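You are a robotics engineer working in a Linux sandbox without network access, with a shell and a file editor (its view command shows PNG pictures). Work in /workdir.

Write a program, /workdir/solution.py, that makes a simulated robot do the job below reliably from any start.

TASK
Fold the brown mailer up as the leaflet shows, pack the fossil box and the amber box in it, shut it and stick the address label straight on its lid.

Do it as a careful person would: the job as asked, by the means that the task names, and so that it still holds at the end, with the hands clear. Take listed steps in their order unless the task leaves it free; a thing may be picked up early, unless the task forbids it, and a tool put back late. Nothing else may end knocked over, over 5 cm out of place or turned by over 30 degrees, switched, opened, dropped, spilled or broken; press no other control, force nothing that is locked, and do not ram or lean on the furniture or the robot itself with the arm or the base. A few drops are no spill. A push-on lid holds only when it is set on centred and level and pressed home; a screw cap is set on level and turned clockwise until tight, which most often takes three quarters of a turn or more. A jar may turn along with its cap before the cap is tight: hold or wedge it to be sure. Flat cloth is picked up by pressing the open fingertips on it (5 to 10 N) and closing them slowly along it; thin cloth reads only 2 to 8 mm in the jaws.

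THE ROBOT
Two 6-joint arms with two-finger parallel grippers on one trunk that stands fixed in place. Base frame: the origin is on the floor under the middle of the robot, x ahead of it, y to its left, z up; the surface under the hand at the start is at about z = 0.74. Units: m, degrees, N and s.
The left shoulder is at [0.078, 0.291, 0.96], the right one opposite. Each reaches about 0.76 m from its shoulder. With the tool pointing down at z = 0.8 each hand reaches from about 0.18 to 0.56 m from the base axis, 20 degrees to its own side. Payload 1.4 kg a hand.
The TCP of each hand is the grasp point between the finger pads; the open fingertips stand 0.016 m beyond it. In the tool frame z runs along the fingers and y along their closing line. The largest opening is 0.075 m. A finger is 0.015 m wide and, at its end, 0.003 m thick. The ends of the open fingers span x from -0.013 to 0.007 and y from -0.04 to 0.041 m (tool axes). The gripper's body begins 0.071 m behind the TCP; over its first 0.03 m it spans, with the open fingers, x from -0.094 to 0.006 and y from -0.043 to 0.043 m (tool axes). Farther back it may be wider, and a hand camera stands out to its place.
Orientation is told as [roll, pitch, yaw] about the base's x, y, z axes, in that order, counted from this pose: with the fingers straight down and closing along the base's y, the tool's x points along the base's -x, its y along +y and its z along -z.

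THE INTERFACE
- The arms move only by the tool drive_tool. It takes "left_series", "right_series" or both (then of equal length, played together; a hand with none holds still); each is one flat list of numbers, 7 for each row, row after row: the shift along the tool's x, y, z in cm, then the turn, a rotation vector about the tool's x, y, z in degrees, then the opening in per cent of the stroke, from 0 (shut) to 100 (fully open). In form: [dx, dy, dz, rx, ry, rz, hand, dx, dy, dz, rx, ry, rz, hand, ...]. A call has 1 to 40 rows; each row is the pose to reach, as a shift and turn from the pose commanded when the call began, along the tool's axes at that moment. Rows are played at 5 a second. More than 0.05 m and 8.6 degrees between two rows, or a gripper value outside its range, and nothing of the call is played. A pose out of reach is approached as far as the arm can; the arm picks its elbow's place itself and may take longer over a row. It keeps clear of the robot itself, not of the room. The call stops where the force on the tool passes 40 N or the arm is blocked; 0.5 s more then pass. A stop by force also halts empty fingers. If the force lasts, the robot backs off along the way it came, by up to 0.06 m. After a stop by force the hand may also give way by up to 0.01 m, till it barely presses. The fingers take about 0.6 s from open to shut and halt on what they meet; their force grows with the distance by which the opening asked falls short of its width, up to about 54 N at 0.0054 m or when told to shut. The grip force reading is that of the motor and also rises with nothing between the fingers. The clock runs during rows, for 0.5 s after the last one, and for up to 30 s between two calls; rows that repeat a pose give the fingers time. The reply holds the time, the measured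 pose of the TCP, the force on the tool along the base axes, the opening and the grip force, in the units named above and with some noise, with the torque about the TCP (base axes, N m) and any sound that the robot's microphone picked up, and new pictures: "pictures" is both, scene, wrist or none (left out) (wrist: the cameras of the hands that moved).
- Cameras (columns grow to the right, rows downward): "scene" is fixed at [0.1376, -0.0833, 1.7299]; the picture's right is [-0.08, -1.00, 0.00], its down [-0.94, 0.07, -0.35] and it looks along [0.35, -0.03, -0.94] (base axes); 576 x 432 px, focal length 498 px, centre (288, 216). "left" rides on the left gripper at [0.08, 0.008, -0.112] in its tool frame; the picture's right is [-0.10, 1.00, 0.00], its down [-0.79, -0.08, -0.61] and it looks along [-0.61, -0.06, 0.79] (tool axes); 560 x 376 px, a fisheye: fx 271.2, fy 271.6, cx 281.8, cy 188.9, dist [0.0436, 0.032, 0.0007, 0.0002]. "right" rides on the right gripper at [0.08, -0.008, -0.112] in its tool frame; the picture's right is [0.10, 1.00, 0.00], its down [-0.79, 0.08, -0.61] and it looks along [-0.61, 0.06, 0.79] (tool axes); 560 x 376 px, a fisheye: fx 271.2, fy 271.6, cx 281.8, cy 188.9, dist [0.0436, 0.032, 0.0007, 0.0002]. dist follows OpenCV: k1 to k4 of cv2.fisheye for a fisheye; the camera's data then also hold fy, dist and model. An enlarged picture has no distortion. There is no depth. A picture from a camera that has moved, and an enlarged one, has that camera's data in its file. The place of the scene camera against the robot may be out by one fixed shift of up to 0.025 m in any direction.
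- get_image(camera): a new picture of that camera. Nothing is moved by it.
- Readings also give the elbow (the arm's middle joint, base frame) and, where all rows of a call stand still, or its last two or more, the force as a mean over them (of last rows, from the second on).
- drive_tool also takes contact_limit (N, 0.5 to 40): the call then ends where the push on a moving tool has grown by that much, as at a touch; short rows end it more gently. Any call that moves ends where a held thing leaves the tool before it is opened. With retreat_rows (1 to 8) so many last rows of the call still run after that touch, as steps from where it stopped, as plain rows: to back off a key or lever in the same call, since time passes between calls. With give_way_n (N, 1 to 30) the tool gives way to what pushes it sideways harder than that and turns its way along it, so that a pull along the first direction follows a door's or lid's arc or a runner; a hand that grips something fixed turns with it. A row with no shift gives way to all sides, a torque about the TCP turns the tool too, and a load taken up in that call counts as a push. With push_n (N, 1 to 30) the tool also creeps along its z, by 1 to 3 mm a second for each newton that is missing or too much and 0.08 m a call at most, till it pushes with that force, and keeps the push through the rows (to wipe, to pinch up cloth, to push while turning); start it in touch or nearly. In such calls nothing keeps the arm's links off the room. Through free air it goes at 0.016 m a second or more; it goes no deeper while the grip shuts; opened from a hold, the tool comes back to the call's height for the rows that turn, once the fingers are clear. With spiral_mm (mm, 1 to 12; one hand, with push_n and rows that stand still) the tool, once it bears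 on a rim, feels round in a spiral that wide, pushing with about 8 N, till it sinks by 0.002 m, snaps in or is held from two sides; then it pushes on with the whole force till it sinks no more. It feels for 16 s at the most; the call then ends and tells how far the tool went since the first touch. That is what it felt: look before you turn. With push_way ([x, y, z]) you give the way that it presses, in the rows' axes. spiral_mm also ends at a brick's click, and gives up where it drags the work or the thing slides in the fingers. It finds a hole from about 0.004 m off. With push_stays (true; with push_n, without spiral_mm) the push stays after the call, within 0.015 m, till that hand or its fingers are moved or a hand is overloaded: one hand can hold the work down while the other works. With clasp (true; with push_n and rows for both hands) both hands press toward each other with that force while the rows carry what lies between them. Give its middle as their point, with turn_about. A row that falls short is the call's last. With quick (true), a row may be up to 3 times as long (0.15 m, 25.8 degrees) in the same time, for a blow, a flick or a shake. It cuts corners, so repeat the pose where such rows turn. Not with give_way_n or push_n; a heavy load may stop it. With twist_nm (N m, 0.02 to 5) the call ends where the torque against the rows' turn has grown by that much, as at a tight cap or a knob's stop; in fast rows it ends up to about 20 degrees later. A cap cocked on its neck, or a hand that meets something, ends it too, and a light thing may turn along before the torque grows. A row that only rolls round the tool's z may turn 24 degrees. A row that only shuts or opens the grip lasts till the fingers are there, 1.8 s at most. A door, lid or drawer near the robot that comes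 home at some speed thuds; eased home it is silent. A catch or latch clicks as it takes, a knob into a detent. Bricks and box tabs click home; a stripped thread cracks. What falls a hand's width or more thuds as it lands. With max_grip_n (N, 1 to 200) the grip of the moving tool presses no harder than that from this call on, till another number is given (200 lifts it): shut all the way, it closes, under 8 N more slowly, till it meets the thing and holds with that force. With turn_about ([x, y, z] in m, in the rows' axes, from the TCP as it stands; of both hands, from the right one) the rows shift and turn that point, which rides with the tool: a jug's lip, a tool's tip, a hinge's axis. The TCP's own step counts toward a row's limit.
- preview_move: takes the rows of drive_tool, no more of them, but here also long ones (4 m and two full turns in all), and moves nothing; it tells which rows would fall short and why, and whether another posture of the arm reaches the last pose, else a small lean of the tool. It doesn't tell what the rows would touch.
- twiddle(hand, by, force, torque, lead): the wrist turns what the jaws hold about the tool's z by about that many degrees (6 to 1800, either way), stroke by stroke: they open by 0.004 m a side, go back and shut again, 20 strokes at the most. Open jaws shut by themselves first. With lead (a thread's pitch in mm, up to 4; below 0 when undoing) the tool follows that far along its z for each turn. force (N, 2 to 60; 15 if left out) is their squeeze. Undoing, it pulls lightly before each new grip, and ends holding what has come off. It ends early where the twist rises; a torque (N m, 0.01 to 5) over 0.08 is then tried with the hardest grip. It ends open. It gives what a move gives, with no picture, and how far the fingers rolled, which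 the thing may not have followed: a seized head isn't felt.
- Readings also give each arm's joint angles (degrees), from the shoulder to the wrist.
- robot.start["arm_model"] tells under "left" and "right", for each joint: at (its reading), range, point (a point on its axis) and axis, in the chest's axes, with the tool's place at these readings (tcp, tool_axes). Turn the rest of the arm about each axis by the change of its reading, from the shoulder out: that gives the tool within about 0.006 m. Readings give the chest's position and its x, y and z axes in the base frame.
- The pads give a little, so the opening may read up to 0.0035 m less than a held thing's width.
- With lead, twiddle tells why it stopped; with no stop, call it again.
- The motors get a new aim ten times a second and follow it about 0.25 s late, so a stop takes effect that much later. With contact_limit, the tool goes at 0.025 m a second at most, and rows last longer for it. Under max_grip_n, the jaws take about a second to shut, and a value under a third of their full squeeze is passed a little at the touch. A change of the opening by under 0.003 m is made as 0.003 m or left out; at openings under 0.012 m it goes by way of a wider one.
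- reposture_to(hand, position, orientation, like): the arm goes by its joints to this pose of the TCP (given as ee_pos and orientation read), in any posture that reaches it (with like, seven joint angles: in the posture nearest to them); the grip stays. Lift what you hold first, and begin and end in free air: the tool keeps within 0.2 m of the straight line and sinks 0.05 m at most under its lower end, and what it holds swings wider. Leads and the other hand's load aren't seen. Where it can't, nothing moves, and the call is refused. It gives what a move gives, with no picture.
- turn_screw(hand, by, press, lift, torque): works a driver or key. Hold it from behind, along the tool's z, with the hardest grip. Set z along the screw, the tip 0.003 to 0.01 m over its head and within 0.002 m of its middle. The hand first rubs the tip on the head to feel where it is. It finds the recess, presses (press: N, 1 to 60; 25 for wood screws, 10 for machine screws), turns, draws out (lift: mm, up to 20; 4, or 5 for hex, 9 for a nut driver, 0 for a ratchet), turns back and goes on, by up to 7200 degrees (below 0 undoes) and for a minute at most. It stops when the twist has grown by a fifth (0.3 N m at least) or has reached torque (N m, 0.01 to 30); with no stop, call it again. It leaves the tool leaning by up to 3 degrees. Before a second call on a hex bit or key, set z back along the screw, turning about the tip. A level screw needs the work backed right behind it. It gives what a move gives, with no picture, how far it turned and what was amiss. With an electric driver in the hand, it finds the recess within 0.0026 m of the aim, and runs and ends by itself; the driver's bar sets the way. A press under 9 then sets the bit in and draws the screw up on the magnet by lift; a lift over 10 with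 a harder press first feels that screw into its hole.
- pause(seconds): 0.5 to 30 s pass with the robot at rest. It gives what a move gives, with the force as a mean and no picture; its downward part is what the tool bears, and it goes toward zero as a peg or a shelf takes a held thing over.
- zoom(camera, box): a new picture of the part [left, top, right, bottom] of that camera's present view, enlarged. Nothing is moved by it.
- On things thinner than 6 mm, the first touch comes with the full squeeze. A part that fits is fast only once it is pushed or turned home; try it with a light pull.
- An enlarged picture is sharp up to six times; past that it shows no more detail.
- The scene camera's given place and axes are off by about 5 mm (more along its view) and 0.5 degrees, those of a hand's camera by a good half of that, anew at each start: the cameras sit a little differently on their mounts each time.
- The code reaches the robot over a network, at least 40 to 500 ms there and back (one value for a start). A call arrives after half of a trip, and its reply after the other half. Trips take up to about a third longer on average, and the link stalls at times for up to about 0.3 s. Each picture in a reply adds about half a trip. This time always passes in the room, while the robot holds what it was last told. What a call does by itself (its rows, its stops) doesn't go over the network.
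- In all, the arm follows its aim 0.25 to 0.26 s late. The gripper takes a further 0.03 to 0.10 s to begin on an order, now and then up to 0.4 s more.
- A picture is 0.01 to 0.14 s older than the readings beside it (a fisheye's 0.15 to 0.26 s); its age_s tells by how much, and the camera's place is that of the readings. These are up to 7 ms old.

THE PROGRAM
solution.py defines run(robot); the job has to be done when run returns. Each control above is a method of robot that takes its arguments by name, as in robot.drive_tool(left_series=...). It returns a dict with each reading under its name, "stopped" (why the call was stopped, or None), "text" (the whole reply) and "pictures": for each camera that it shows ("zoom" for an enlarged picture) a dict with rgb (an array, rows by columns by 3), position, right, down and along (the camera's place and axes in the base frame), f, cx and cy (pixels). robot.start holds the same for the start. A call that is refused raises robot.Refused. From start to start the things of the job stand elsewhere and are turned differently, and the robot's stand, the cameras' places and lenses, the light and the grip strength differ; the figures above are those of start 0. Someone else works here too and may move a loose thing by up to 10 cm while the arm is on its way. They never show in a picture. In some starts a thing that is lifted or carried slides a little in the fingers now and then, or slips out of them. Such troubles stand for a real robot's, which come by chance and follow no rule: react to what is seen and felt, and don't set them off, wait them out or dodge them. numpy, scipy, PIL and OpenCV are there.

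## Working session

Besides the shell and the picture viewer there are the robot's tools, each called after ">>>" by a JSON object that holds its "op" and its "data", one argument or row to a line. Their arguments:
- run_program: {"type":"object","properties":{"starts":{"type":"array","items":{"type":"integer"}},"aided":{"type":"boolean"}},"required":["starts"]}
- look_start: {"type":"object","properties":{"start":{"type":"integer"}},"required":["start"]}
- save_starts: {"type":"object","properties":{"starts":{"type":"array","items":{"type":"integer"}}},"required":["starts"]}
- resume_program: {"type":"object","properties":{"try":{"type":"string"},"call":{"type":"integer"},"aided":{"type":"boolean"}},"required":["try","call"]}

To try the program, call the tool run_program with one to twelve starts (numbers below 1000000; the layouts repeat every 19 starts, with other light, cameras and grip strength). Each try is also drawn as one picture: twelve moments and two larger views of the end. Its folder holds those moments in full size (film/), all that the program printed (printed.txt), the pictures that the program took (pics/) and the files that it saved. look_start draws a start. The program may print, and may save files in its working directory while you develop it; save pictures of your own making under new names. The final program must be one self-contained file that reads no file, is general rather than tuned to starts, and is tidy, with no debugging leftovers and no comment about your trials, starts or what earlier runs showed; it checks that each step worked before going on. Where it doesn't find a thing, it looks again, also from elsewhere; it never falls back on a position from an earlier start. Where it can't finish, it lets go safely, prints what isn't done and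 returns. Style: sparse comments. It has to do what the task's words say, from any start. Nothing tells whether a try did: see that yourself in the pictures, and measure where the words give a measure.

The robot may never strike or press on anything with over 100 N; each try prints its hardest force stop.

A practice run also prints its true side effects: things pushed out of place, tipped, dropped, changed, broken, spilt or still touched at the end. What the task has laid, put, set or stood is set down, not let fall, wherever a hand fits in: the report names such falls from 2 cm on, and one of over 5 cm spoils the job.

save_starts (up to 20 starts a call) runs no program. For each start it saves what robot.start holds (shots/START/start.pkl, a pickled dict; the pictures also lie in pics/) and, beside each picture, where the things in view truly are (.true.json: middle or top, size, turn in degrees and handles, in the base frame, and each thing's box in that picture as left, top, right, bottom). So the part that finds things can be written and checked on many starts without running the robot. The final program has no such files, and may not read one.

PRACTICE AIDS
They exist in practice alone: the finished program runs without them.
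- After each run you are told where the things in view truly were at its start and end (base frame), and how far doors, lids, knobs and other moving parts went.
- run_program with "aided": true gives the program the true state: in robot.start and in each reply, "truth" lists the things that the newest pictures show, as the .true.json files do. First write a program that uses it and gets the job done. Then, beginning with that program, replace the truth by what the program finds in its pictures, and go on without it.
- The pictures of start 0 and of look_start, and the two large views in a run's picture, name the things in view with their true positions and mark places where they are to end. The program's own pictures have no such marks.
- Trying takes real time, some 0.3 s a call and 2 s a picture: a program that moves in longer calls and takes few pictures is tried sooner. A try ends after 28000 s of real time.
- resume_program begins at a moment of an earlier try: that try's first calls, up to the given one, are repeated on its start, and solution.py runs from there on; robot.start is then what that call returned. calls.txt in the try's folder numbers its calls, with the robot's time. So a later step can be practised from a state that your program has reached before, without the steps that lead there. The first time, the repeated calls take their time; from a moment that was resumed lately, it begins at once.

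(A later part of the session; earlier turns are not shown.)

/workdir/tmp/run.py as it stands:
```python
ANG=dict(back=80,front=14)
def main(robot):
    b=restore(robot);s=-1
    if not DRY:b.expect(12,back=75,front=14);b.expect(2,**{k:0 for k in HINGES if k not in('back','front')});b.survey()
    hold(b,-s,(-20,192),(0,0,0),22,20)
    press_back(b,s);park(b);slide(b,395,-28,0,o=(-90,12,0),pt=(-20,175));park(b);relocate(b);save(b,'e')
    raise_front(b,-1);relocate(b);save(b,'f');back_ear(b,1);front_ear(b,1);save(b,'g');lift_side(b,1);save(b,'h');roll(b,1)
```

```bash
cd /workdir; ls; wc -l *.py tmp/run.py
```

```text
core.py
dev.py
dry.py
exp.py
kin.py
last.sh
lib0.py
lib1.py
lib2.py
lib3.py
log.txt
mk.sh
mont.py
pics
runs
shots
show.sh
solution.py
start0
tmp
vis.py
   181 core.py
    26 dev.py
    71 dry.py
   184 exp.py
    34 kin.py
    30 lib0.py
    94 lib1.py
    94 lib2.py
   106 lib3.py
    15 mont.py
   608 solution.py
   209 vis.py
     7 tmp/run.py
  1659 total
```

```bash
cd /workdir; cat vis.py
```

```text
import numpy as np, cv2
from scipy.spatial.transform import Rotation as Rot
rad=np.radians
def Rv(v): return Rot.from_rotvec(v).as_matrix()
def rv(R): return Rot.from_matrix(R).as_rotvec()
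def Rz(a): return Rv([0,0,rad(a)])
def unit(v): return v/np.linalg.norm(v,axis=-1,keepdims=True)
def frame(R=np.eye(3),p=(0,0,0)):
    T=np.eye(4);T[:3,:3]=R;T[:3,3]=p;return T
def app(T,P): return np.asarray(P,float)@T[:3,:3].T+T[:3,3]
inv=np.linalg.inv;norm=np.linalg.norm
CARD=2.8
def _panels():
    def sym(h): return h+[(x,-y) for x,y in h[::-1]]
    notch=[(-112.6+10*np.sin(a),10*np.cos(a)) for a in rad([0,30,60,85])]
    ear=[(56,82.4),(56.4,128.4),(60,132.2),(94.8,132.2),(108.5,107),(110.2,82.4)]
    wing=[(115.5,74.7),(116.5,82),(120,90),(126,98),(135,106.5),(146,114.5),(158.8,122.2),(192.4,122.2),(208.5,74.7)]
    P={'base':(None,0,0,sym([(-54,85.6),(54,85.6)])),
       'front':('base',0,-54,sym([(-54,82.4),(-112.6,82.4)]+notch)),
       'back':('base',0,54,sym([(54,82.4),(112.9,82.4)])),
       'lid':('back',0,112.9,sym([(112.9,74.7),(216,74.7)])),
       'tuck':('lid',0,216,sym([(216,69.3),(250,69.3),(258,66.5),(265,60),(268.4,50)]))}
    for s,k in((1,'L'),(-1,'R')):
        m=lambda pts,sx=1:[(sx*x,s*y) for x,y in pts]
        tab=lambda c:[(c+9.5,207.2),(c+8,209.8),(c-8,209.8),(c-9.5,207.2)]
        P['earF'+k]=('front',1,s*82.4,m(ear,-1));P['earB'+k]=('back',1,s*82.4,m(ear))
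        P['wing'+k]=('lid',1,s*74.7,m(wing))
        P['outer'+k]=('base',1,s*85.6,m([(-54,85.6),(-55,90),(-55,144.7),(55,144.7),(55,90),(54,85.6)]))
        P['top'+k]=('outer'+k,1,s*144.7,m([(-51,144.7),(51,144.7),(51,151.5),(-51,151.5)]))
        P['inner'+k]=('top'+k,1,s*151.5,m([(-51,151.5),(51,151.5),(48,207.2)]+tab(28)+tab(-28)+[(-48,207.2)]))
    return P
PANELS=_panels(); NAMES=list(PANELS)
SLOTS=[[(x+a*11.1,y+b*2.15) for a,b in((-1,-1),(1,-1),(1,1),(-1,1))] for x in(-28.2,28.2) for y in(-78.7,78.7)]
MAP=np.full((1700,1800),-1,np.int16)
def _cell(P): return (np.asarray(P)[...,:2]+[130,225])*4
for i,n in enumerate(NAMES): cv2.fillPoly(MAP,[np.round((_cell(PANELS[n][3])[:,::-1]-.5)*16).astype('i4')],i,shift=4)
for sl in SLOTS: cv2.fillPoly(MAP,[np.round((_cell(sl)[:,::-1]-.5)*16).astype('i4')],-1,shift=4)
def panel_at(P):
    c=np.clip(np.nan_to_num(_cell(P)),0,[1699,1799]).astype(int); return MAP[c[...,0],c[...,1]]
def fold(ang):
    T={}
    for n,(par,ax,at,_) in PANELS.items():
        if par is None: T[n]=np.eye(4);continue
        a=rad(ang.get(n,0))*np.sign(at); c,s=np.cos(a),np.sin(a)
        R=np.eye(3);R[ax,ax]=R[2,2]=c;R[2,ax]=s;R[ax,2]=-s
        p=np.array([0,0,CARD/2]);p[ax]=at
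        T[n]=T[par]@frame(R,p-R@p)
    return T
def _edges(step=2.5):
    E=[]
    for i,poly in [(i,PANELS[n][3]) for i,n in enumerate(NAMES)]+[(0,s) for s in SLOTS]:
        poly=np.array(poly,float)
        for a,b in zip(poly,np.roll(poly,-1,0)):
            L=np.linalg.norm(b-a);k=int(round(L/step))
            for t in(np.arange(k)+.5)/max(k,1):
                p=a+(b-a)*t;d=(b-a)/L;n=np.array([d[1],-d[0]])
                if panel_at(p+n*.8)==i:n=-n
                E.append([i,*p,*n,panel_at(p+n*.8),panel_at(p+n*3.2)])
    return np.array(E)
EDGES=_edges()
def cast(T,eye,dirs,skip=None):
    best=np.full(dirs.shape[:-1],np.inf);who=np.full(best.shape,-1)
    for i,n in enumerate(NAMES):
        Ti=inv(T[n]);o=app(Ti,eye);d=dirs@Ti[:3,:3].T
        t=(CARD/2-o[2])/np.where(abs(d[...,2])<1e-9,1e-9,d[...,2])
        ok=(t>0)&(t<best)&(panel_at(o+t[...,None]*d)==i)
        if skip is not None: ok&=skip!=i
        best=np.where(ok,t,best);who[ok]=i
    return best,who
class Cam:
    def __init__(s,c):
        U,_,V=np.linalg.svd(np.c_[c['right'],c['down'],c['along']])
        s.T=frame(U@V,np.array(c['position'])*1000);s.rgb=c['rgb'];s.raw=c
        s.f=np.array([c['f'],c.get('fy',c['f'])]);s.c=np.array([c['cx'],c['cy']])-.5
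        s.k=c.get('dist') if c.get('model')=='fisheye' else None
        L=np.log(cv2.GaussianBlur(s.rgb.astype('f4'),(0,0),.7)+4)
        s.feat=np.dstack([L[...,0]-L[...,2],L.mean(2),L[...,0]-L[...,1]])
        s.grain=np.median(abs(s.feat[2:,:,0]-s.feat[:-2,:,0])*np.exp(s.feat[1:-1,:,1]))
    def evidence(s,a,b,inner,outer,on_card):
        """How much the step from a to b looks like the card's edge."""
        tint=b[...,0]-a[...,0];light=abs(b[...,1]-a[...,1]);noise=s.grain*np.exp(-np.maximum(a[...,1],b[...,1]))
        g=np.where(on_card,light/.1,np.maximum(tint-1.5*noise,0)/.05+light/.25)-noise/.1
        return g*(inner[...,0]>s.card-.16)*((outer[...,0]>s.card-.16)|(outer[...,1]>inner[...,1]+.3))
    def px(s,P):
        xy=P[...,:2];z=P[...,2:]
        if s.k is None: return s.c+s.f*xy/np.maximum(z,1e-3)
        r=np.linalg.norm(xy,axis=-1,keepdims=True)+1e-9;t=np.arctan2(r,z);u=t*t;k=s.k
        return s.c+s.f*xy/r*t*(1+u*(k[0]+u*(k[1]+u*(k[2]+u*k[3]))))
    def ray(s,uv):
        m=(np.asarray(uv,float)-s.c)/s.f
        if s.k is None: return unit(np.concatenate([m,np.ones_like(m[...,:1])],-1))
        r=np.linalg.norm(m,axis=-1,keepdims=True)+1e-9;t=r.copy();k=s.k
        for _ in range(8):u=t*t;t=r/(1+u*(k[0]+u*(k[1]+u*(k[2]+u*k[3]))))
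        return np.concatenate([m/r*np.sin(t),np.cos(t)],-1)
    def sample(s,uv,img=None):
        uv=np.clip(uv,-1e4,1e4).astype('f4')
        return cv2.remap(s.feat if img is None else img,uv[...,0],uv[...,1],cv2.INTER_LINEAR,borderMode=cv2.BORDER_REPLICATE)
    def inside(s,uv,m=2):
        h,w=s.rgb.shape[:2];return (uv[...,0]>m)&(uv[...,0]<w-1-m)&(uv[...,1]>m)&(uv[...,1]<h-1-m)
def twist(x): return frame(Rv(x[3:6]/200),x[:3])
def dot(a,b): return (a*b).sum(-1,keepdims=True)
HINGES=NAMES[1:]
PARENT=[-1]+[NAMES.index(PANELS[n][0]) for n in HINGES]
def _line(i): return [i]+_line(PARENT[i]) if i>0 else []
OWNER=EDGES[:,0].astype(int);SLOT=(abs(EDGES[:,1])<45)&(abs(abs(EDGES[:,2])-78.7)<3)
CARRIED=np.array([[j in _line(i) for j in range(1,len(NAMES))] for i in OWNER])
CREASE=np.array([i if k>=0 and PARENT[i]==k else k if k>0 and PARENT[k]==i else 0 for i,k in EDGES[:,[0,5]].astype(int)])
class Outline:
    """The mailer's visible edges in one picture; y = camera twist (6) and crease angles."""
    def __init__(s,cam,C0,y,use=True):
        C=twist(y)@C0;eye=inv(C)[:3,3];T=fold(dict(zip(HINGES,y[6:])));TT=np.array([T[n] for n in NAMES]);A=TT[OWNER];up=A[:,:3,2]
        P=A[:,:3,0]*EDGES[:,1:2]+A[:,:3,1]*EDGES[:,2:3]+up*CARD/2+A[:,:3,3];n=A[:,:3,0]*EDGES[:,3:4]+A[:,:3,1]*EDGES[:,4:5]
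        view=unit(eye-P);facing=np.sign(dot(view,up));bend=np.clip(np.r_[0,y[6:]][CREASE],0,110)[:,None]
        hollow=(bend>20)&(facing>0);side=np.where((dot(view,n)>0)&~hollow&~SLOT[:,None],-facing,facing)
        P=P+CARD/2*(side*up-hollow*n*np.tan(rad(bend/2)));t=np.cross(n,up);out=np.cross(t,view)
        ok=use&(norm(out,axis=1)>.3)&cam.inside(cam.px(app(C,P)),6)&(app(C,P)[:,2]>20)&((CREASE==0)|(bend[:,0]>20))
        out=unit(out)*np.sign(dot(out,n+side*up*~hollow));i=np.flatnonzero(ok)
        i=i[np.diff(np.cumsum(np.minimum(norm(cam.px(app(C,P[i]+t[i]*2.5))-cam.px(app(C,P[i])),axis=1)/6,1))//1,prepend=0)>0];dist=norm(P[i]-eye,axis=1)
        depth,who=cast(T,eye,np.stack([P[i],P[i]+out[i]*2.5])-eye,np.stack([OWNER[i],0*i-1]))
        level=(abs(dot(TT[who[1],:3,2],up[i]))[:,0]>.9)&((depth[1]-1)*dist<15)
        keep=(depth[0]>1-3/dist)&((who[1]<0)|~level|SLOT[i]);i=i[keep];s.on_card=(who[1][keep]>=0)|SLOT[i];s.weight=np.where(s.on_card&~SLOT[i],.6,1);s.i=i;s.cam=cam
        Pc=app(C,P[i]);s.uv=cam.px(Pc);s.t=unit(cam.px(app(C,P[i]+t[i]*.5))-s.uv);s.n=s.t[:,::-1]*[1,-1]
        s.n*=np.sign(dot(cam.px(app(C,P[i]+out[i]*.5))-s.uv,s.n));s.P=P[i];s.Pc=Pc;s.C=C;s.T=T
    def jacobian(s,n=None):
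        G=np.hstack([dot(s.cam.px(s.Pc+e*.01)-s.uv,s.n if n is None else n)/.01 for e in np.eye(3)]);cols=[]
        for name in HINGES:
            _,ax,at,_=PANELS[name];pivot=np.array([0,0,CARD/2]);pivot[ax]=at
            axis=s.T[name][:3,1-ax]*np.sign(at)*(2*ax-1)*rad(1)
            cols.append(dot(G@s.C[:3,:3],np.cross(axis,s.P-app(s.T[name],pivot))))
        return np.hstack([G,np.cross(s.Pc,G)/200,np.hstack(cols)*CARRIED[s.i]])
    def match(s,w):
        """Offset of the best edge within w pixels, its strength, and whether the spot is in view."""
        d=np.arange(-w-3,w+3.1,.5);line=s.uv[:,None]+s.n[:,None]*d[:,None]
        f=np.mean([s.cam.sample(line+s.t[:,None]*a) for a in(-2,0,2)],0)
        g=s.cam.evidence(f[:,4:-8],f[:,8:-4],f[:,:-12],f[:,12:],s.on_card[:,None]);d=d[6:-6]
        k=(np.minimum(g,1+g/4)*np.exp(-.5*(d/w)**2)).argmax(1);r=np.arange(len(k));m=np.clip(k,1,len(d)-2)
        a,b,c=g[r,m-1],g[r,m],g[r,m+1]
        return d[m]+.5*np.clip(.5*(a-c)/np.minimum(a-2*b+c,-1e-6),-1,1),b*(k==m),f[:,0,0]>s.cam.card-.18
    def score(s,w):
        if len(s.i)==0:return 0
        off,g,seen=s.match(w);hit=np.clip(2*g-.6,0,1)*np.exp(-.5*(off/w)**2)
        return ((1.3*hit-.3)*s.weight*seen).sum()
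def refine(cam,C0,y,y0,W0,widths,use=True):
    for w in widths:
        o=Outline(cam,C0,y,use)
        if len(o.i)<10:return y,0*W0,0
        off,g,_=o.match(w);J=o.jacobian()[g>.5];off=off[g>.5];dy=0*y;sg=max(.5,w/5)
        for _ in range(4):
            r=J@dy-off;W=1/(1+(r/sg)**2)**2/(3*sg)**2;H=J.T@(J*W[:,None])
            dy=dy-np.linalg.solve(H+W0,J.T@(W*r)+W0@(y+dy-y0))
        y=y+dy
    return y,H,int((abs(r)<1).sum())
RNG=np.random.default_rng(0)
def edge_distances(cam):
    """Distance to the nearest edge of card, for each of 12 directions."""
    h,w=cam.rgb.shape[:2];uv=np.dstack(np.meshgrid(np.arange(w),np.arange(h))).astype('f4');G=[]
    N=np.array([[np.cos(a),np.sin(a)] for a in rad(np.arange(0,360,30))],'f4')
    for n in N[:6]:
        f=np.mean([cam.sample(uv+n[::-1]*np.float32([a,-a])) for a in(-2,0,2)],0);f=[cam.sample(uv+n*k,f) for k in(-1,1,-3,3)]
        G.append([cam.evidence(*f,False),cam.evidence(f[1],f[0],f[3],f[2],False)])
    G=np.concatenate(np.swapaxes(G,0,1));top=G.max(0)*.85
    return np.array([cv2.distanceTransform((~((g>.6)&(g>top)&(g>=cam.sample(uv+n,g))&(g>=cam.sample(uv-n,g)))).astype('u1'),cv2.DIST_L2,3) for g,n in zip(G,N)])
def search(o,D,y0,S,count=2500):
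    """A few good poses within the prior, by annealed sampling."""
    Ju,Jv=(o.jacobian(e) for e in np.eye(2));layer=np.round(np.arctan2(o.n[:,1],o.n[:,0])/rad(30)).astype(int)%12
    L=np.linalg.cholesky(S);Ju,Jv=(Ju@L).astype('f4'),(Jv@L).astype('f4');H=(Ju.T@Ju+Jv.T@Jv)/len(Ju);e,V=np.linalg.eigh(H)
    Z=RNG.standard_normal((count,len(y0))).astype('f4')
    for s in np.geomspace(np.clip(e.sum()**.5/2,3,12),1.5,7):
        u=np.clip(o.uv[:,0]+Z@Ju.T+.5,0,D.shape[2]-1).astype(int);v=np.clip(o.uv[:,1]+Z@Jv.T+.5,0,D.shape[1]-1).astype(int)
        best=Z[np.argsort((Z*Z).sum(1)/2-1/(1+(D[layer,v,u]/s)**2)@o.weight)[:count//25]]
        Z=np.repeat(best,25,0);Z+=RNG.standard_normal(Z.shape)*np.minimum(.5,.5*s/np.sqrt(abs(e)+1e-9))*RNG.random((count,1))@V.T
    return y0+best[[0,1,5,20]]@L.T
def fit_mailer(cam,C0,y0,S):
    W0=inv(S);sd=np.sqrt(np.diag(S));cost=lambda y:(y-y0)@W0@(y-y0)/2
    o=Outline(cam,C0,y0)
    if len(o.i)<10:return y0,0*W0,0
    inner=cam.sample((o.uv-o.n*12)[None])[0,:,0];inner=inner[inner>.2]
    if len(inner)<10:return y0,0*W0,0
    cam.card=np.percentile(inner,35);firm=~(CARRIED&(sd[6:]>4)).any(1);o=Outline(cam,C0,y0,firm)
    starts=[y0]
    if len(o.i)>10:starts+=list(search(o,edge_distances(cam),y0,S))
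    y=max((refine(cam,C0,np.where(sd>4*np.r_[[99]*6,[1]*16],y0,y),y0,W0,(6,4,3),firm)[0] for y in starts),key=lambda y:Outline(cam,C0,y,firm).score(2)-cost(y))
    for j in np.flatnonzero(sd[6:]>4):
        reach=abs(Outline(cam,C0,y).jacobian()[:,6+j]);step=np.clip(5/max(np.percentile(reach,97),.1),1,3)
        tries=[y+np.eye(len(y))[6+j]*(a-y[6+j]) for a in np.arange(max(-8,y0[6+j]-3*sd[6+j]),min(175,y0[6+j]+3*sd[6+j]),step)]
        y=max(tries,key=lambda y:Outline(cam,C0,y).score(4)-cost(y))
    return refine(cam,C0,y,y0,W0,(5,3,2,2))
def draw(cam,C0,y,sc=2):
    im=cv2.resize(cam.rgb[:,:,::-1],None,fx=sc,fy=sc,interpolation=cv2.INTER_CUBIC);o=Outline(cam,C0,y);off,g,_=o.match(2)
    for u,k,hit in zip(o.uv,o.on_card,(g>.5)&(abs(off)<1.5)):
        cv2.circle(im,tuple(np.round((u+.5)*sc-.5).astype(int)),2 if hit else 1,((255,255,0),(0,255,0))[int(k)] if hit else(0,0,255),-1)
    return im
def densify(P,step):
    P=np.asarray(P,float);d=np.r_[0,np.cumsum(np.linalg.norm(np.diff(P,axis=0),axis=1))]
    return np.array([np.interp(np.arange(0,d[-1],step),d,c) for c in P.T]).T
FINGER_OUTLINE=densify([(-22.5,0,-1),(-17.2,0,5.6),(-13.6,0,9.8),(-9,0,14.4),(-6,0,16.2),(2.5,0,16.4),(4,1.2,16),(4,2.1,15.5),(4,5.7,-4)],1)
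def camera_place(cam,mount,width):
    rows,rhs=[],[]
    for side in(-1,1):
        at=lambda P:cam.px(app(inv(mount),(np.array(P)+[0,width/2,0])*[1,side,1]))
        uv=at(FINGER_OUTLINE);t=unit(np.gradient(uv,axis=0));n=np.c_[t[:,1],-t[:,0]]*side;shift=np.zeros(2)
        for reach,step in((50,2),(3,.25)):
            g=np.arange(-reach,reach+.1,step);S=shift+np.stack(np.meshgrid(g,g),-1).reshape(-1,1,2)
            d=cam.sample(uv+S+n*step/2+n)[...,0]-cam.sample(uv+S-n*step/2-n)[...,0]
            score=np.tanh(d/.3).mean(1);shift=S[score.argmax(),0]
        d=mount[:3,:3]@cam.ray(at([4,1.2,16])+shift);A=np.eye(3)-np.outer(d,d)
        rows.append(A);rhs.append(A@[4,side*(width/2+1.2),16])
    A,y=np.vstack(rows),np.concatenate(rhs);o=np.linalg.lstsq(A,y,rcond=None)[0]
    return o,np.abs(A@o-y).max(),score.max()
```

```bash
cd /workdir; cat core.py
```

```text
import pickle,re
DUMP=True
np.set_printoptions(precision=1,suppress=True,linewidth=200)
norm=np.linalg.norm
UP=np.array([0,0,1.])
R0=np.diag([-1.,1,-1])
def Rx(a): return Rv([rad(a),0,0])
def Ry(a): return Rv([0,rad(a),0])
def ori(yaw,pitch=0,roll=0): return Rz(yaw)@Rx(roll)@Ry(-pitch)@R0
JI=[0,1,3,4,5,6]
STIFF=np.array([80,80,80,10,10,10.])
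FLEX=rad([.06,.05,.07,.5,.3,.2]);PLAY=rad([-.19,-.05,-.05,0,-.1,-.1]);QMID=np.array([0,.7,1.5,.7,1.57,0])
class Kin:
    def __init__(s,m):
        chest=np.array([0,0,960.])
        s.at=rad(m['at'])[JI]; s.lim=rad(m['range'])[JI]
        s.pt=np.array(m['point'])[JI]*1000+chest; s.ax=unit(np.array(m['axis'])[JI])
        U,_,V=np.linalg.svd(np.array(m['tool_axes']).T); s.T=frame(U@V,np.array(m['tcp'])*1000+chest)
    def fk(s,q):
        R=np.eye(3);t=np.zeros(3);P=[];A=[]
        for pt,ax,Ri in zip(s.pt,s.ax,Rv(s.ax*(q-s.at)[:,None])):
            P.append(R@pt+t);A.append(R@ax);t=t+R@(pt-Ri@pt);R=R@Ri
        return frame(R,t)@s.T,np.array(P),np.array(A)
    def ik(s,T,q):
        q=q.copy()
        for it in range(60):
            T0,P,A=s.fk(q);J=np.vstack([np.cross(A,T0[:3,3]-P).T,A.T*200])
            e=np.r_[T[:3,3]-T0[:3,3],rv(T[:3,:3]@T0[:3,:3].T)*200]
            if np.abs(e).max()<.01:break
            d=np.linalg.solve(J.T@J+10*np.eye(6),J.T@e); q=np.clip(q+d*min(1,.4/np.abs(d).max()),*s.lim.T);q[2]=max(q[2],.3)
        return q,norm(e)<.5 and np.minimum(q-s.lim[:,0],s.lim[:,1]-q).min()>.02 and q[2]>rad(32)
    def loads(s,q,p,F):
        T,P,A=s.fk(q);g=np.zeros(6)
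        for m,c,k in((1.2,(P[1]+P[2])/2,2),(1,(P[2]+P[3])/2,3),(.45,P[3]*.3+P[4]*.7,4),(.4,P[5],5),(.7,app(T,[-40,0,-90]),6)):
            g[:k]-=np.cross(A[:k],c-P[:k])[:,2]*m*.0098
        return g,np.cross(A,p-P)@F/1000
def tipoff(g,side): return np.array([-2,side*g/2,16.])
class P:
    def __init__(s,p,R,g=0,side=0,F=(0,0,0)): s.p=np.array(p,float);s.R=R;s.g=g;s.side=side;s.F=np.array(F,float)
    def T(s): return frame(s.R,s.p-s.R@tipoff(s.g,s.side))
    def moved(s,M): return P(app(M,s.p),M[:3,:3]@s.R,s.g,s.side,M[:3,:3]@s.F)
    def on(s,side): return P(app(s.T(),tipoff(s.g,side)),s.R,s.g,side,s.F)
    def to(s,o,t): return P(s.p+(o.p-s.p)*t,s.R@Rv(rv(s.R.T@o.R)*t),s.g+(o.g-s.g)*t,o.side,s.F+(o.F-s.F)*t)
    def but(s,d=0,**k): return P(**{'p':s.p+d,'R':s.R,'g':s.g,'side':s.side,'F':s.F,**k})
    def having(s,**ang): s.ang=ang;return s
ARM_SIGMA=np.r_[rad([1.8]*6),rad([.8]*6),FLEX*.7,rad([.3,.25,.25,.4,.35,.35]),[.7]*3,[1.]*3]
class Arm:
    def __init__(s,h,r,x):
        s.h=h;s.K=Kin(r['arm_model'][h]);s.x=x;s.dir=np.zeros(6);s.goal=P([0,0,0],R0);s.read(r)
        s.cmd=s.Tr;s.tau=np.zeros(6);s.qt=s.q;s.q_look=s.q;s.here();s.lag=np.tile(rad([.28,.85,.65,.55,.45,.45]),(2,1))
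        s.mount=inv(s.Tr)@Cam(r['pictures'][h]).T;s.mount[:3,3]=[80,8 if h=='left' else -8,-112]
    def read(s,r):
        h=s.h;s.Tr=frame(Rot.from_euler('xyz',r[h+'_orientation'],degrees=True).as_matrix()@R0,np.array(r[h+'_ee_pos'])*1000)
        s.w=r[h+'_gripper_width']*1000;s.q=s.K.ik(s.Tr,rad(r[h+'_joint angles'])[JI])[0];s.F=np.array(r[h+'_force'])
    def slip(s,q):
        g,t=s.K.loads(q,s.goal.p,s.goal.F);B=np.hstack([np.diag(v) for v in(np.ones(6),q-QMID,g-t,np.ones(6))])
        return B@s.x[:24]+FLEX*(g-t)+PLAY*s.dir,B,t
    def pose(s): return s.K.fk(s.q+s.slip(s.q)[0])
    def here(s):
        T=s.pose()[0];w=s.goal;g=w.g if w.p.any() else min(s.w,75);s.qt=s.q+s.slip(s.q)[0]
        s.goal=P(app(T,tipoff(g,w.side)),T[:3,:3],g,w.side,w.F)
    def force(s):
        T,Pt,A=s.pose();p=app(T,tipoff(s.goal.g,s.goal.side));J=np.cross(A,p-Pt)
        return s.goal.F+np.linalg.solve(J.T@(J/STIFF[:,None])/1000,s.goal.p-p)
    def camera(s):
        T,Pt,A=s.pose();tip=frame(p=[0,0,16]);C=T@tip@twist(s.x[24:])@inv(tip)@s.mount;R=T[:3,:3]
        return C,np.c_[screws(A,Pt,C)@s.slip(s.q)[1],shifts(R.T,C),screws(R.T,app(T,[0,0,16]),C)/200]
    def aim(s,w):
        q,ok=s.K.ik(w.T(),s.qt);s.goal=w;t=s.slip(q)[2]
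        s.dir=np.clip(s.dir+(q-s.qt+.15*(t-s.tau)/STIFF)/rad(.1),-1,1);s.qt=q;s.tau=t
        d,_,t=s.slip(q-s.slip(q)[0]);s.qd=q-d
        return s.K.fk(s.qd+s.dir*np.where(s.dir>0,*s.lag)+t/STIFF)[0],ok
def screws(A,Pt,C): return np.vstack([(np.cross(A,C[:3,3]-Pt)@C[:3,:3]).T,(A@C[:3,:3]).T*200])
def shifts(A,C): return np.vstack([(A@C[:3,:3]).T,np.zeros((3,len(A)))])
TRUE_NAMES={'front wall':'front','back wall':'back','lid':'lid','tuck flap':'tuck',**{f'{a} {b}':c+a[0].upper() for a in('left','right') for b,c in(('front ear','earF'),('back ear','earB'),('lid wing','wing'),('outer wall','outer'),('wall top','top'),('inner wall','inner'))}}
class B:
    def __init__(s,robot):
        s.r=robot; s.last=robot.start; s.log=open('log.txt','w')
        s.x=np.zeros(85);s.P=np.diag(np.r_[1,1,rad(.5),[14]*3,[1.7]*3,ARM_SIGMA,ARM_SIGMA,[.3]*16]**2)
        s.A={h:Arm(h,s.last,s.x[k:k+30]) for h,k in(('left',9),('right',39))}
        s.sc=Cam(s.last['pictures']['scene']); s.T={}; s.truth(s.last); s.locate()
    def locate(s): m=s.T['brown mailer']; s.x[:3]=m['centre'][0]*1000,m['centre'][1]*1000,rad(m['yaw']+90)
    @property
    def M(s): return frame(Rv(UP*s.x[2]),[*s.x[:2],740])
    def p(s,*a): print(*a,file=s.log,flush=True)
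    def truth(s,r):
        t=r.get('truth',[]); t=t['things'] if isinstance(t,dict) else t
        s.now={x['name']:x for x in t}; s.T.update(s.now)
    def angles(s):
        m=s.now.get('brown mailer',{})
        s.p('   t',s.last['clock'],m.get('centre'),m.get('yaw',-90)+90,m.get('tilt'),' '.join(f"{TRUE_NAMES.get(k[13:],k[13:])}={x['now']:.0f}" for k,x in sorted(s.now.items()) if abs(x.get('now',0))>.9))
    def zoom(s,Pt=(0,0,30),w=200):
        u=s.sc.px(app(inv(s.sc.T)@s.M,Pt)); u=np.clip(u,[w/2,w*3/8],[576-w/2,432-w*3/8])
        r=s.r.zoom(camera='scene',box=[float(u[0]-w/2),float(u[1]-w*3/8),float(u[0]+w/2),float(u[1]+w*3/8)]); s.truth(r); s.angles(); return r
    def measure(s):
        s.survey()
    def pic(s,c):
        r=s.r.get_image(camera=c); s.truth(r); s.angles(); return r
    def tip(s,h): a=s.A[h]; return app(inv(s.M)@a.pose()[0],tipoff(a.w,a.goal.side))
    def tips(s,h):
        a=s.A[h];c=Cam(s.r.zoom(camera=h,box=[175,70,390,285])['pictures']['zoom'])
        a.mount[:3,3],e,sc=camera_place(c,a.mount,a.w);s.p('mount',h,a.mount[:3,3],round(e,2),sc)
    @property
    def ang(s): return dict(zip(HINGES,s.x[69:]))
    def expect(s,sd,**ang):
        for name,a in ang.items():k=69+HINGES.index(name);s.x[k]=a;s.P[k]=0;s.P[:,k]=0;s.P[k,k]=sd**2
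    def fit(s,c,C,J,tag,loose):
        J[:6,:2]=shifts(np.eye(3)[:2],C);J[:6,2:3]=screws(UP[None],s.M[:3,3],C);J[6:,69:]=np.eye(16);s.P[69:,69:]+=np.eye(16)*.3
        spread=lambda:J@s.P@J.T+np.eye(22)*.25;S=spread()+np.diag([25]*6+[2]*16);C0=inv(C)@s.M;y0=np.r_[np.zeros(6),s.x[69:]]
        y,H,n=fit_mailer(c,C0,y0,S)
        if DUMP:pickle.dump((c.raw,C0,y0,S,y,s.truths()),open(f'fit_{s.r.n:03d}.pkl','wb'))
        if n<15:s.p('look failed',tag);return
        pull=(H+inv(S))@(y-y0)
        for k in range(8):
            S=spread();dy=np.linalg.solve(H+inv(S),pull)
            if dy[:6]@inv(S[:6,:6])@dy[:6]<9:break
            s.P+=np.diag(loose**2)*1.6**k
        G=s.P@J.T@inv(S);s.x+=G@dy;s.P-=G@(S-inv(H+inv(S)))@G.T;tag+='!'*k
        t=s.truths();m=s.now.get('brown mailer')
        s.p('look',tag,s.r.n,'n',n,'M',s.x[:2],np.degrees(s.x[2:3]),m and(m['centre'][:2],m['yaw']+90),' '.join(f"{k}={a:.0f}"+(f'({t[k]:.0f})' if k in t else '') for k,a in s.ang.items() if max(abs(a),abs(t.get(k,0)))>2.5))
    def truths(s): return {TRUE_NAMES[k[13:]]:x['now'] for k,x in s.now.items() if k[13:] in TRUE_NAMES and 'now' in x}
    def look(s,h,quiet=False):
        a=s.A[h];k=9+30*(h=='right');r=s.r.get_image(camera=h);s.truth(r);old=s.tip(h);loose=np.zeros(85);loose[k:k+30]=ARM_SIGMA*np.repeat([.05,.1,.2,.7,.3],6)
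        C,Ja=a.camera();J=np.zeros((22,85));J[:6,k:k+30]=-Ja;s.fit(Cam(r['pictures'][h]),C,J,h,loose)
        s.p('    moved',s.tip(h)-old)
    def survey(s,w=260):
        u=np.clip(s.sc.px(app(inv(s.sc.T@twist(s.x[3:9]))@s.M,(40,0,30))),[w/2,w*3/8],[576-w/2,432-w*3/8])
        r=s.r.zoom(camera='scene',box=[float(v) for v in(*(u-[w/2,w*3/8]),*(u+[w/2,w*3/8]))]);s.truth(r);c=Cam(r['pictures']['zoom'])
        fix=inv(c.T)@s.sc.T;C=s.sc.T@twist(s.x[3:9])@inv(fix);J=np.zeros((22,85))
        J[:6,3:9]=-np.hstack([shifts(s.sc.T[:3,:3].T,C),screws(s.sc.T[:3,:3].T,s.sc.T[:3,3],C)/200]);s.fit(c,C,J,'scene',np.r_[1.5,1.5,rad(.7),np.zeros(82)])
    def play(s,rows,**kw):
        while all(rows.values()):
            a={h+'_series':[float(x) for T,g in R[:40] for D in[inv(s.A[h].cmd)@T] for x in(*D[:3,3]/10,*np.degrees(rv(D[:3,:3])),np.clip(g/.75,0,100))] for h,R in rows.items()}
            s.last=s.r.drive_tool(**a,**kw);why=s.last['stopped']
            for A in s.A.values():A.read(s.last)
            ex=[l for l in s.last['text'].split('\n') if not l.startswith(('left_','right_','clock','chest','left joints','right joints','truth','stops so far'))]
            if ex: s.p('   TEXT',str(ex)[:300])
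            if why and 'left the tool' in s.last['text']:
                k=int(re.search(r'row (\d+)',s.last['text'])[1])-1
                for h,R in rows.items():
                    A=s.A[h];A.cmd=A.Tr;D=inv(A.Tr)@R[k][0];rows[h]=[(A.Tr@frame(Rv(rv(D[:3,:3])*t),D[:3,3]*t),R[k][1]) for t in(1/3,2/3)]+R[k:]
            elif why or 'out of reach' in s.last['text']:
                for h in rows:s.p('STOP',h,s.tip(h),'want',s.A[h].goal.moved(inv(s.M)).p,s.last[h+'_force'],s.last[h+'_moment'],s.last[h+'_joint angles'],s.last[h+'_elbow'])
                raise RuntimeError(str(ex))
            else:
                for h,R in rows.items():s.A[h].cmd=R[:40][-1][0];rows[h]=R[40:]
    def go(s,step=30,hold=0,left=None,right=None,tag='',free=False,quiet=False,**kw):
        T={h:[w.moved(s.M) for w in(t if isinstance(t,list) else [t])] for h,t in(('left',left),('right',right)) if t is not None}
        rows={h:[] for h in T}; cur={h:s.A[h].goal for h in T};q0={h:s.A[h].qt for h in T};K=len(next(iter(T.values())))
        for k in range(K):
            n=1
            for h in T:
                w=T[h][k];c=cur[h]=cur[h].on(w.side)
                n=max(n,norm(w.p-c.p)/step,np.degrees(norm(rv(c.R.T@w.R)))/5.5,norm(w.F-c.F)/2.5,norm(w.T()[:3,3]-c.T()[:3,3])/32)
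            n=int(np.ceil(n));ts=np.r_[1:n,[n-.35,n-.1] if k==K-1 and step>10 else [],n]/n
            for h in T: rows[h]+=[cur[h].to(T[h][k],t) for t in ts]; cur[h]=T[h][k]
        for h in T:
            rows[h]+=rows[h][-1:]*hold;A=s.A[h];k=27+30*(h=='right')
            d=np.exp(-norm(A.K.ik(rows[h][-1].T(),A.qt)[0]-A.qt)/.6)
            s.x[k:k+6]*=d;s.P[k:k+6]*=d;s.P[:,k:k+6]*=d;s.P[k:k+6,k:k+6]+=np.diag(ARM_SIGMA[18:24]**2)*(1-d*d)
        for h in T:
            for i,w in enumerate(rows[h]):
                cmd,ok=s.A[h].aim(w);rows[h][i]=cmd,w.g
                if not ok:raise RuntimeError(('IK',h,tag,w.moved(inv(s.M)).p,np.degrees(s.A[h].qt)))
        s.play(rows,**kw)
        for h in T:
            A=s.A[h];Mi=inv(s.M);w=A.goal.moved(Mi)
            if free:
                for i,sg in enumerate((1,-1)):A.lag[i]+=np.where(A.dir==sg,(A.qd-A.q)*sg*free,0)
            if not quiet:s.p(tag,h[0],'t',s.last['clock'],'want',w.p,'err',s.tip(h)-w.p,'rot',np.degrees(Mi[:3,:3]@rv(A.pose()[0][:3,:3]@A.goal.R.T)),'F',Mi[:3,:3]@A.force(),'w',round(A.w,1))
        if 'pictures' in kw: s.truth(s.last); s.angles()
        return s.last
    def force(s,h): return s.M[:3,:3].T@s.A[h].force()
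    def track(s,h,path,extra=(0,0,0),cap=6,gain=.8,quiet=False,**kw):
        extra=np.array(extra,float)
        for w in path:
            u=w.F/max(norm(w.F),1e-6);extra=extra-u*(u@extra);extra*=min(1,cap/max(norm(extra),1e-6))
            s.go(**{h:w.but(F=w.F+extra)},step=8,quiet=True,**kw)
            extra=extra+gain*(s.force(h)-w.F-extra)
            if not quiet:s.p('   ',w.p,'err',s.tip(h)-w.p,'F',s.force(h))
        return extra
```

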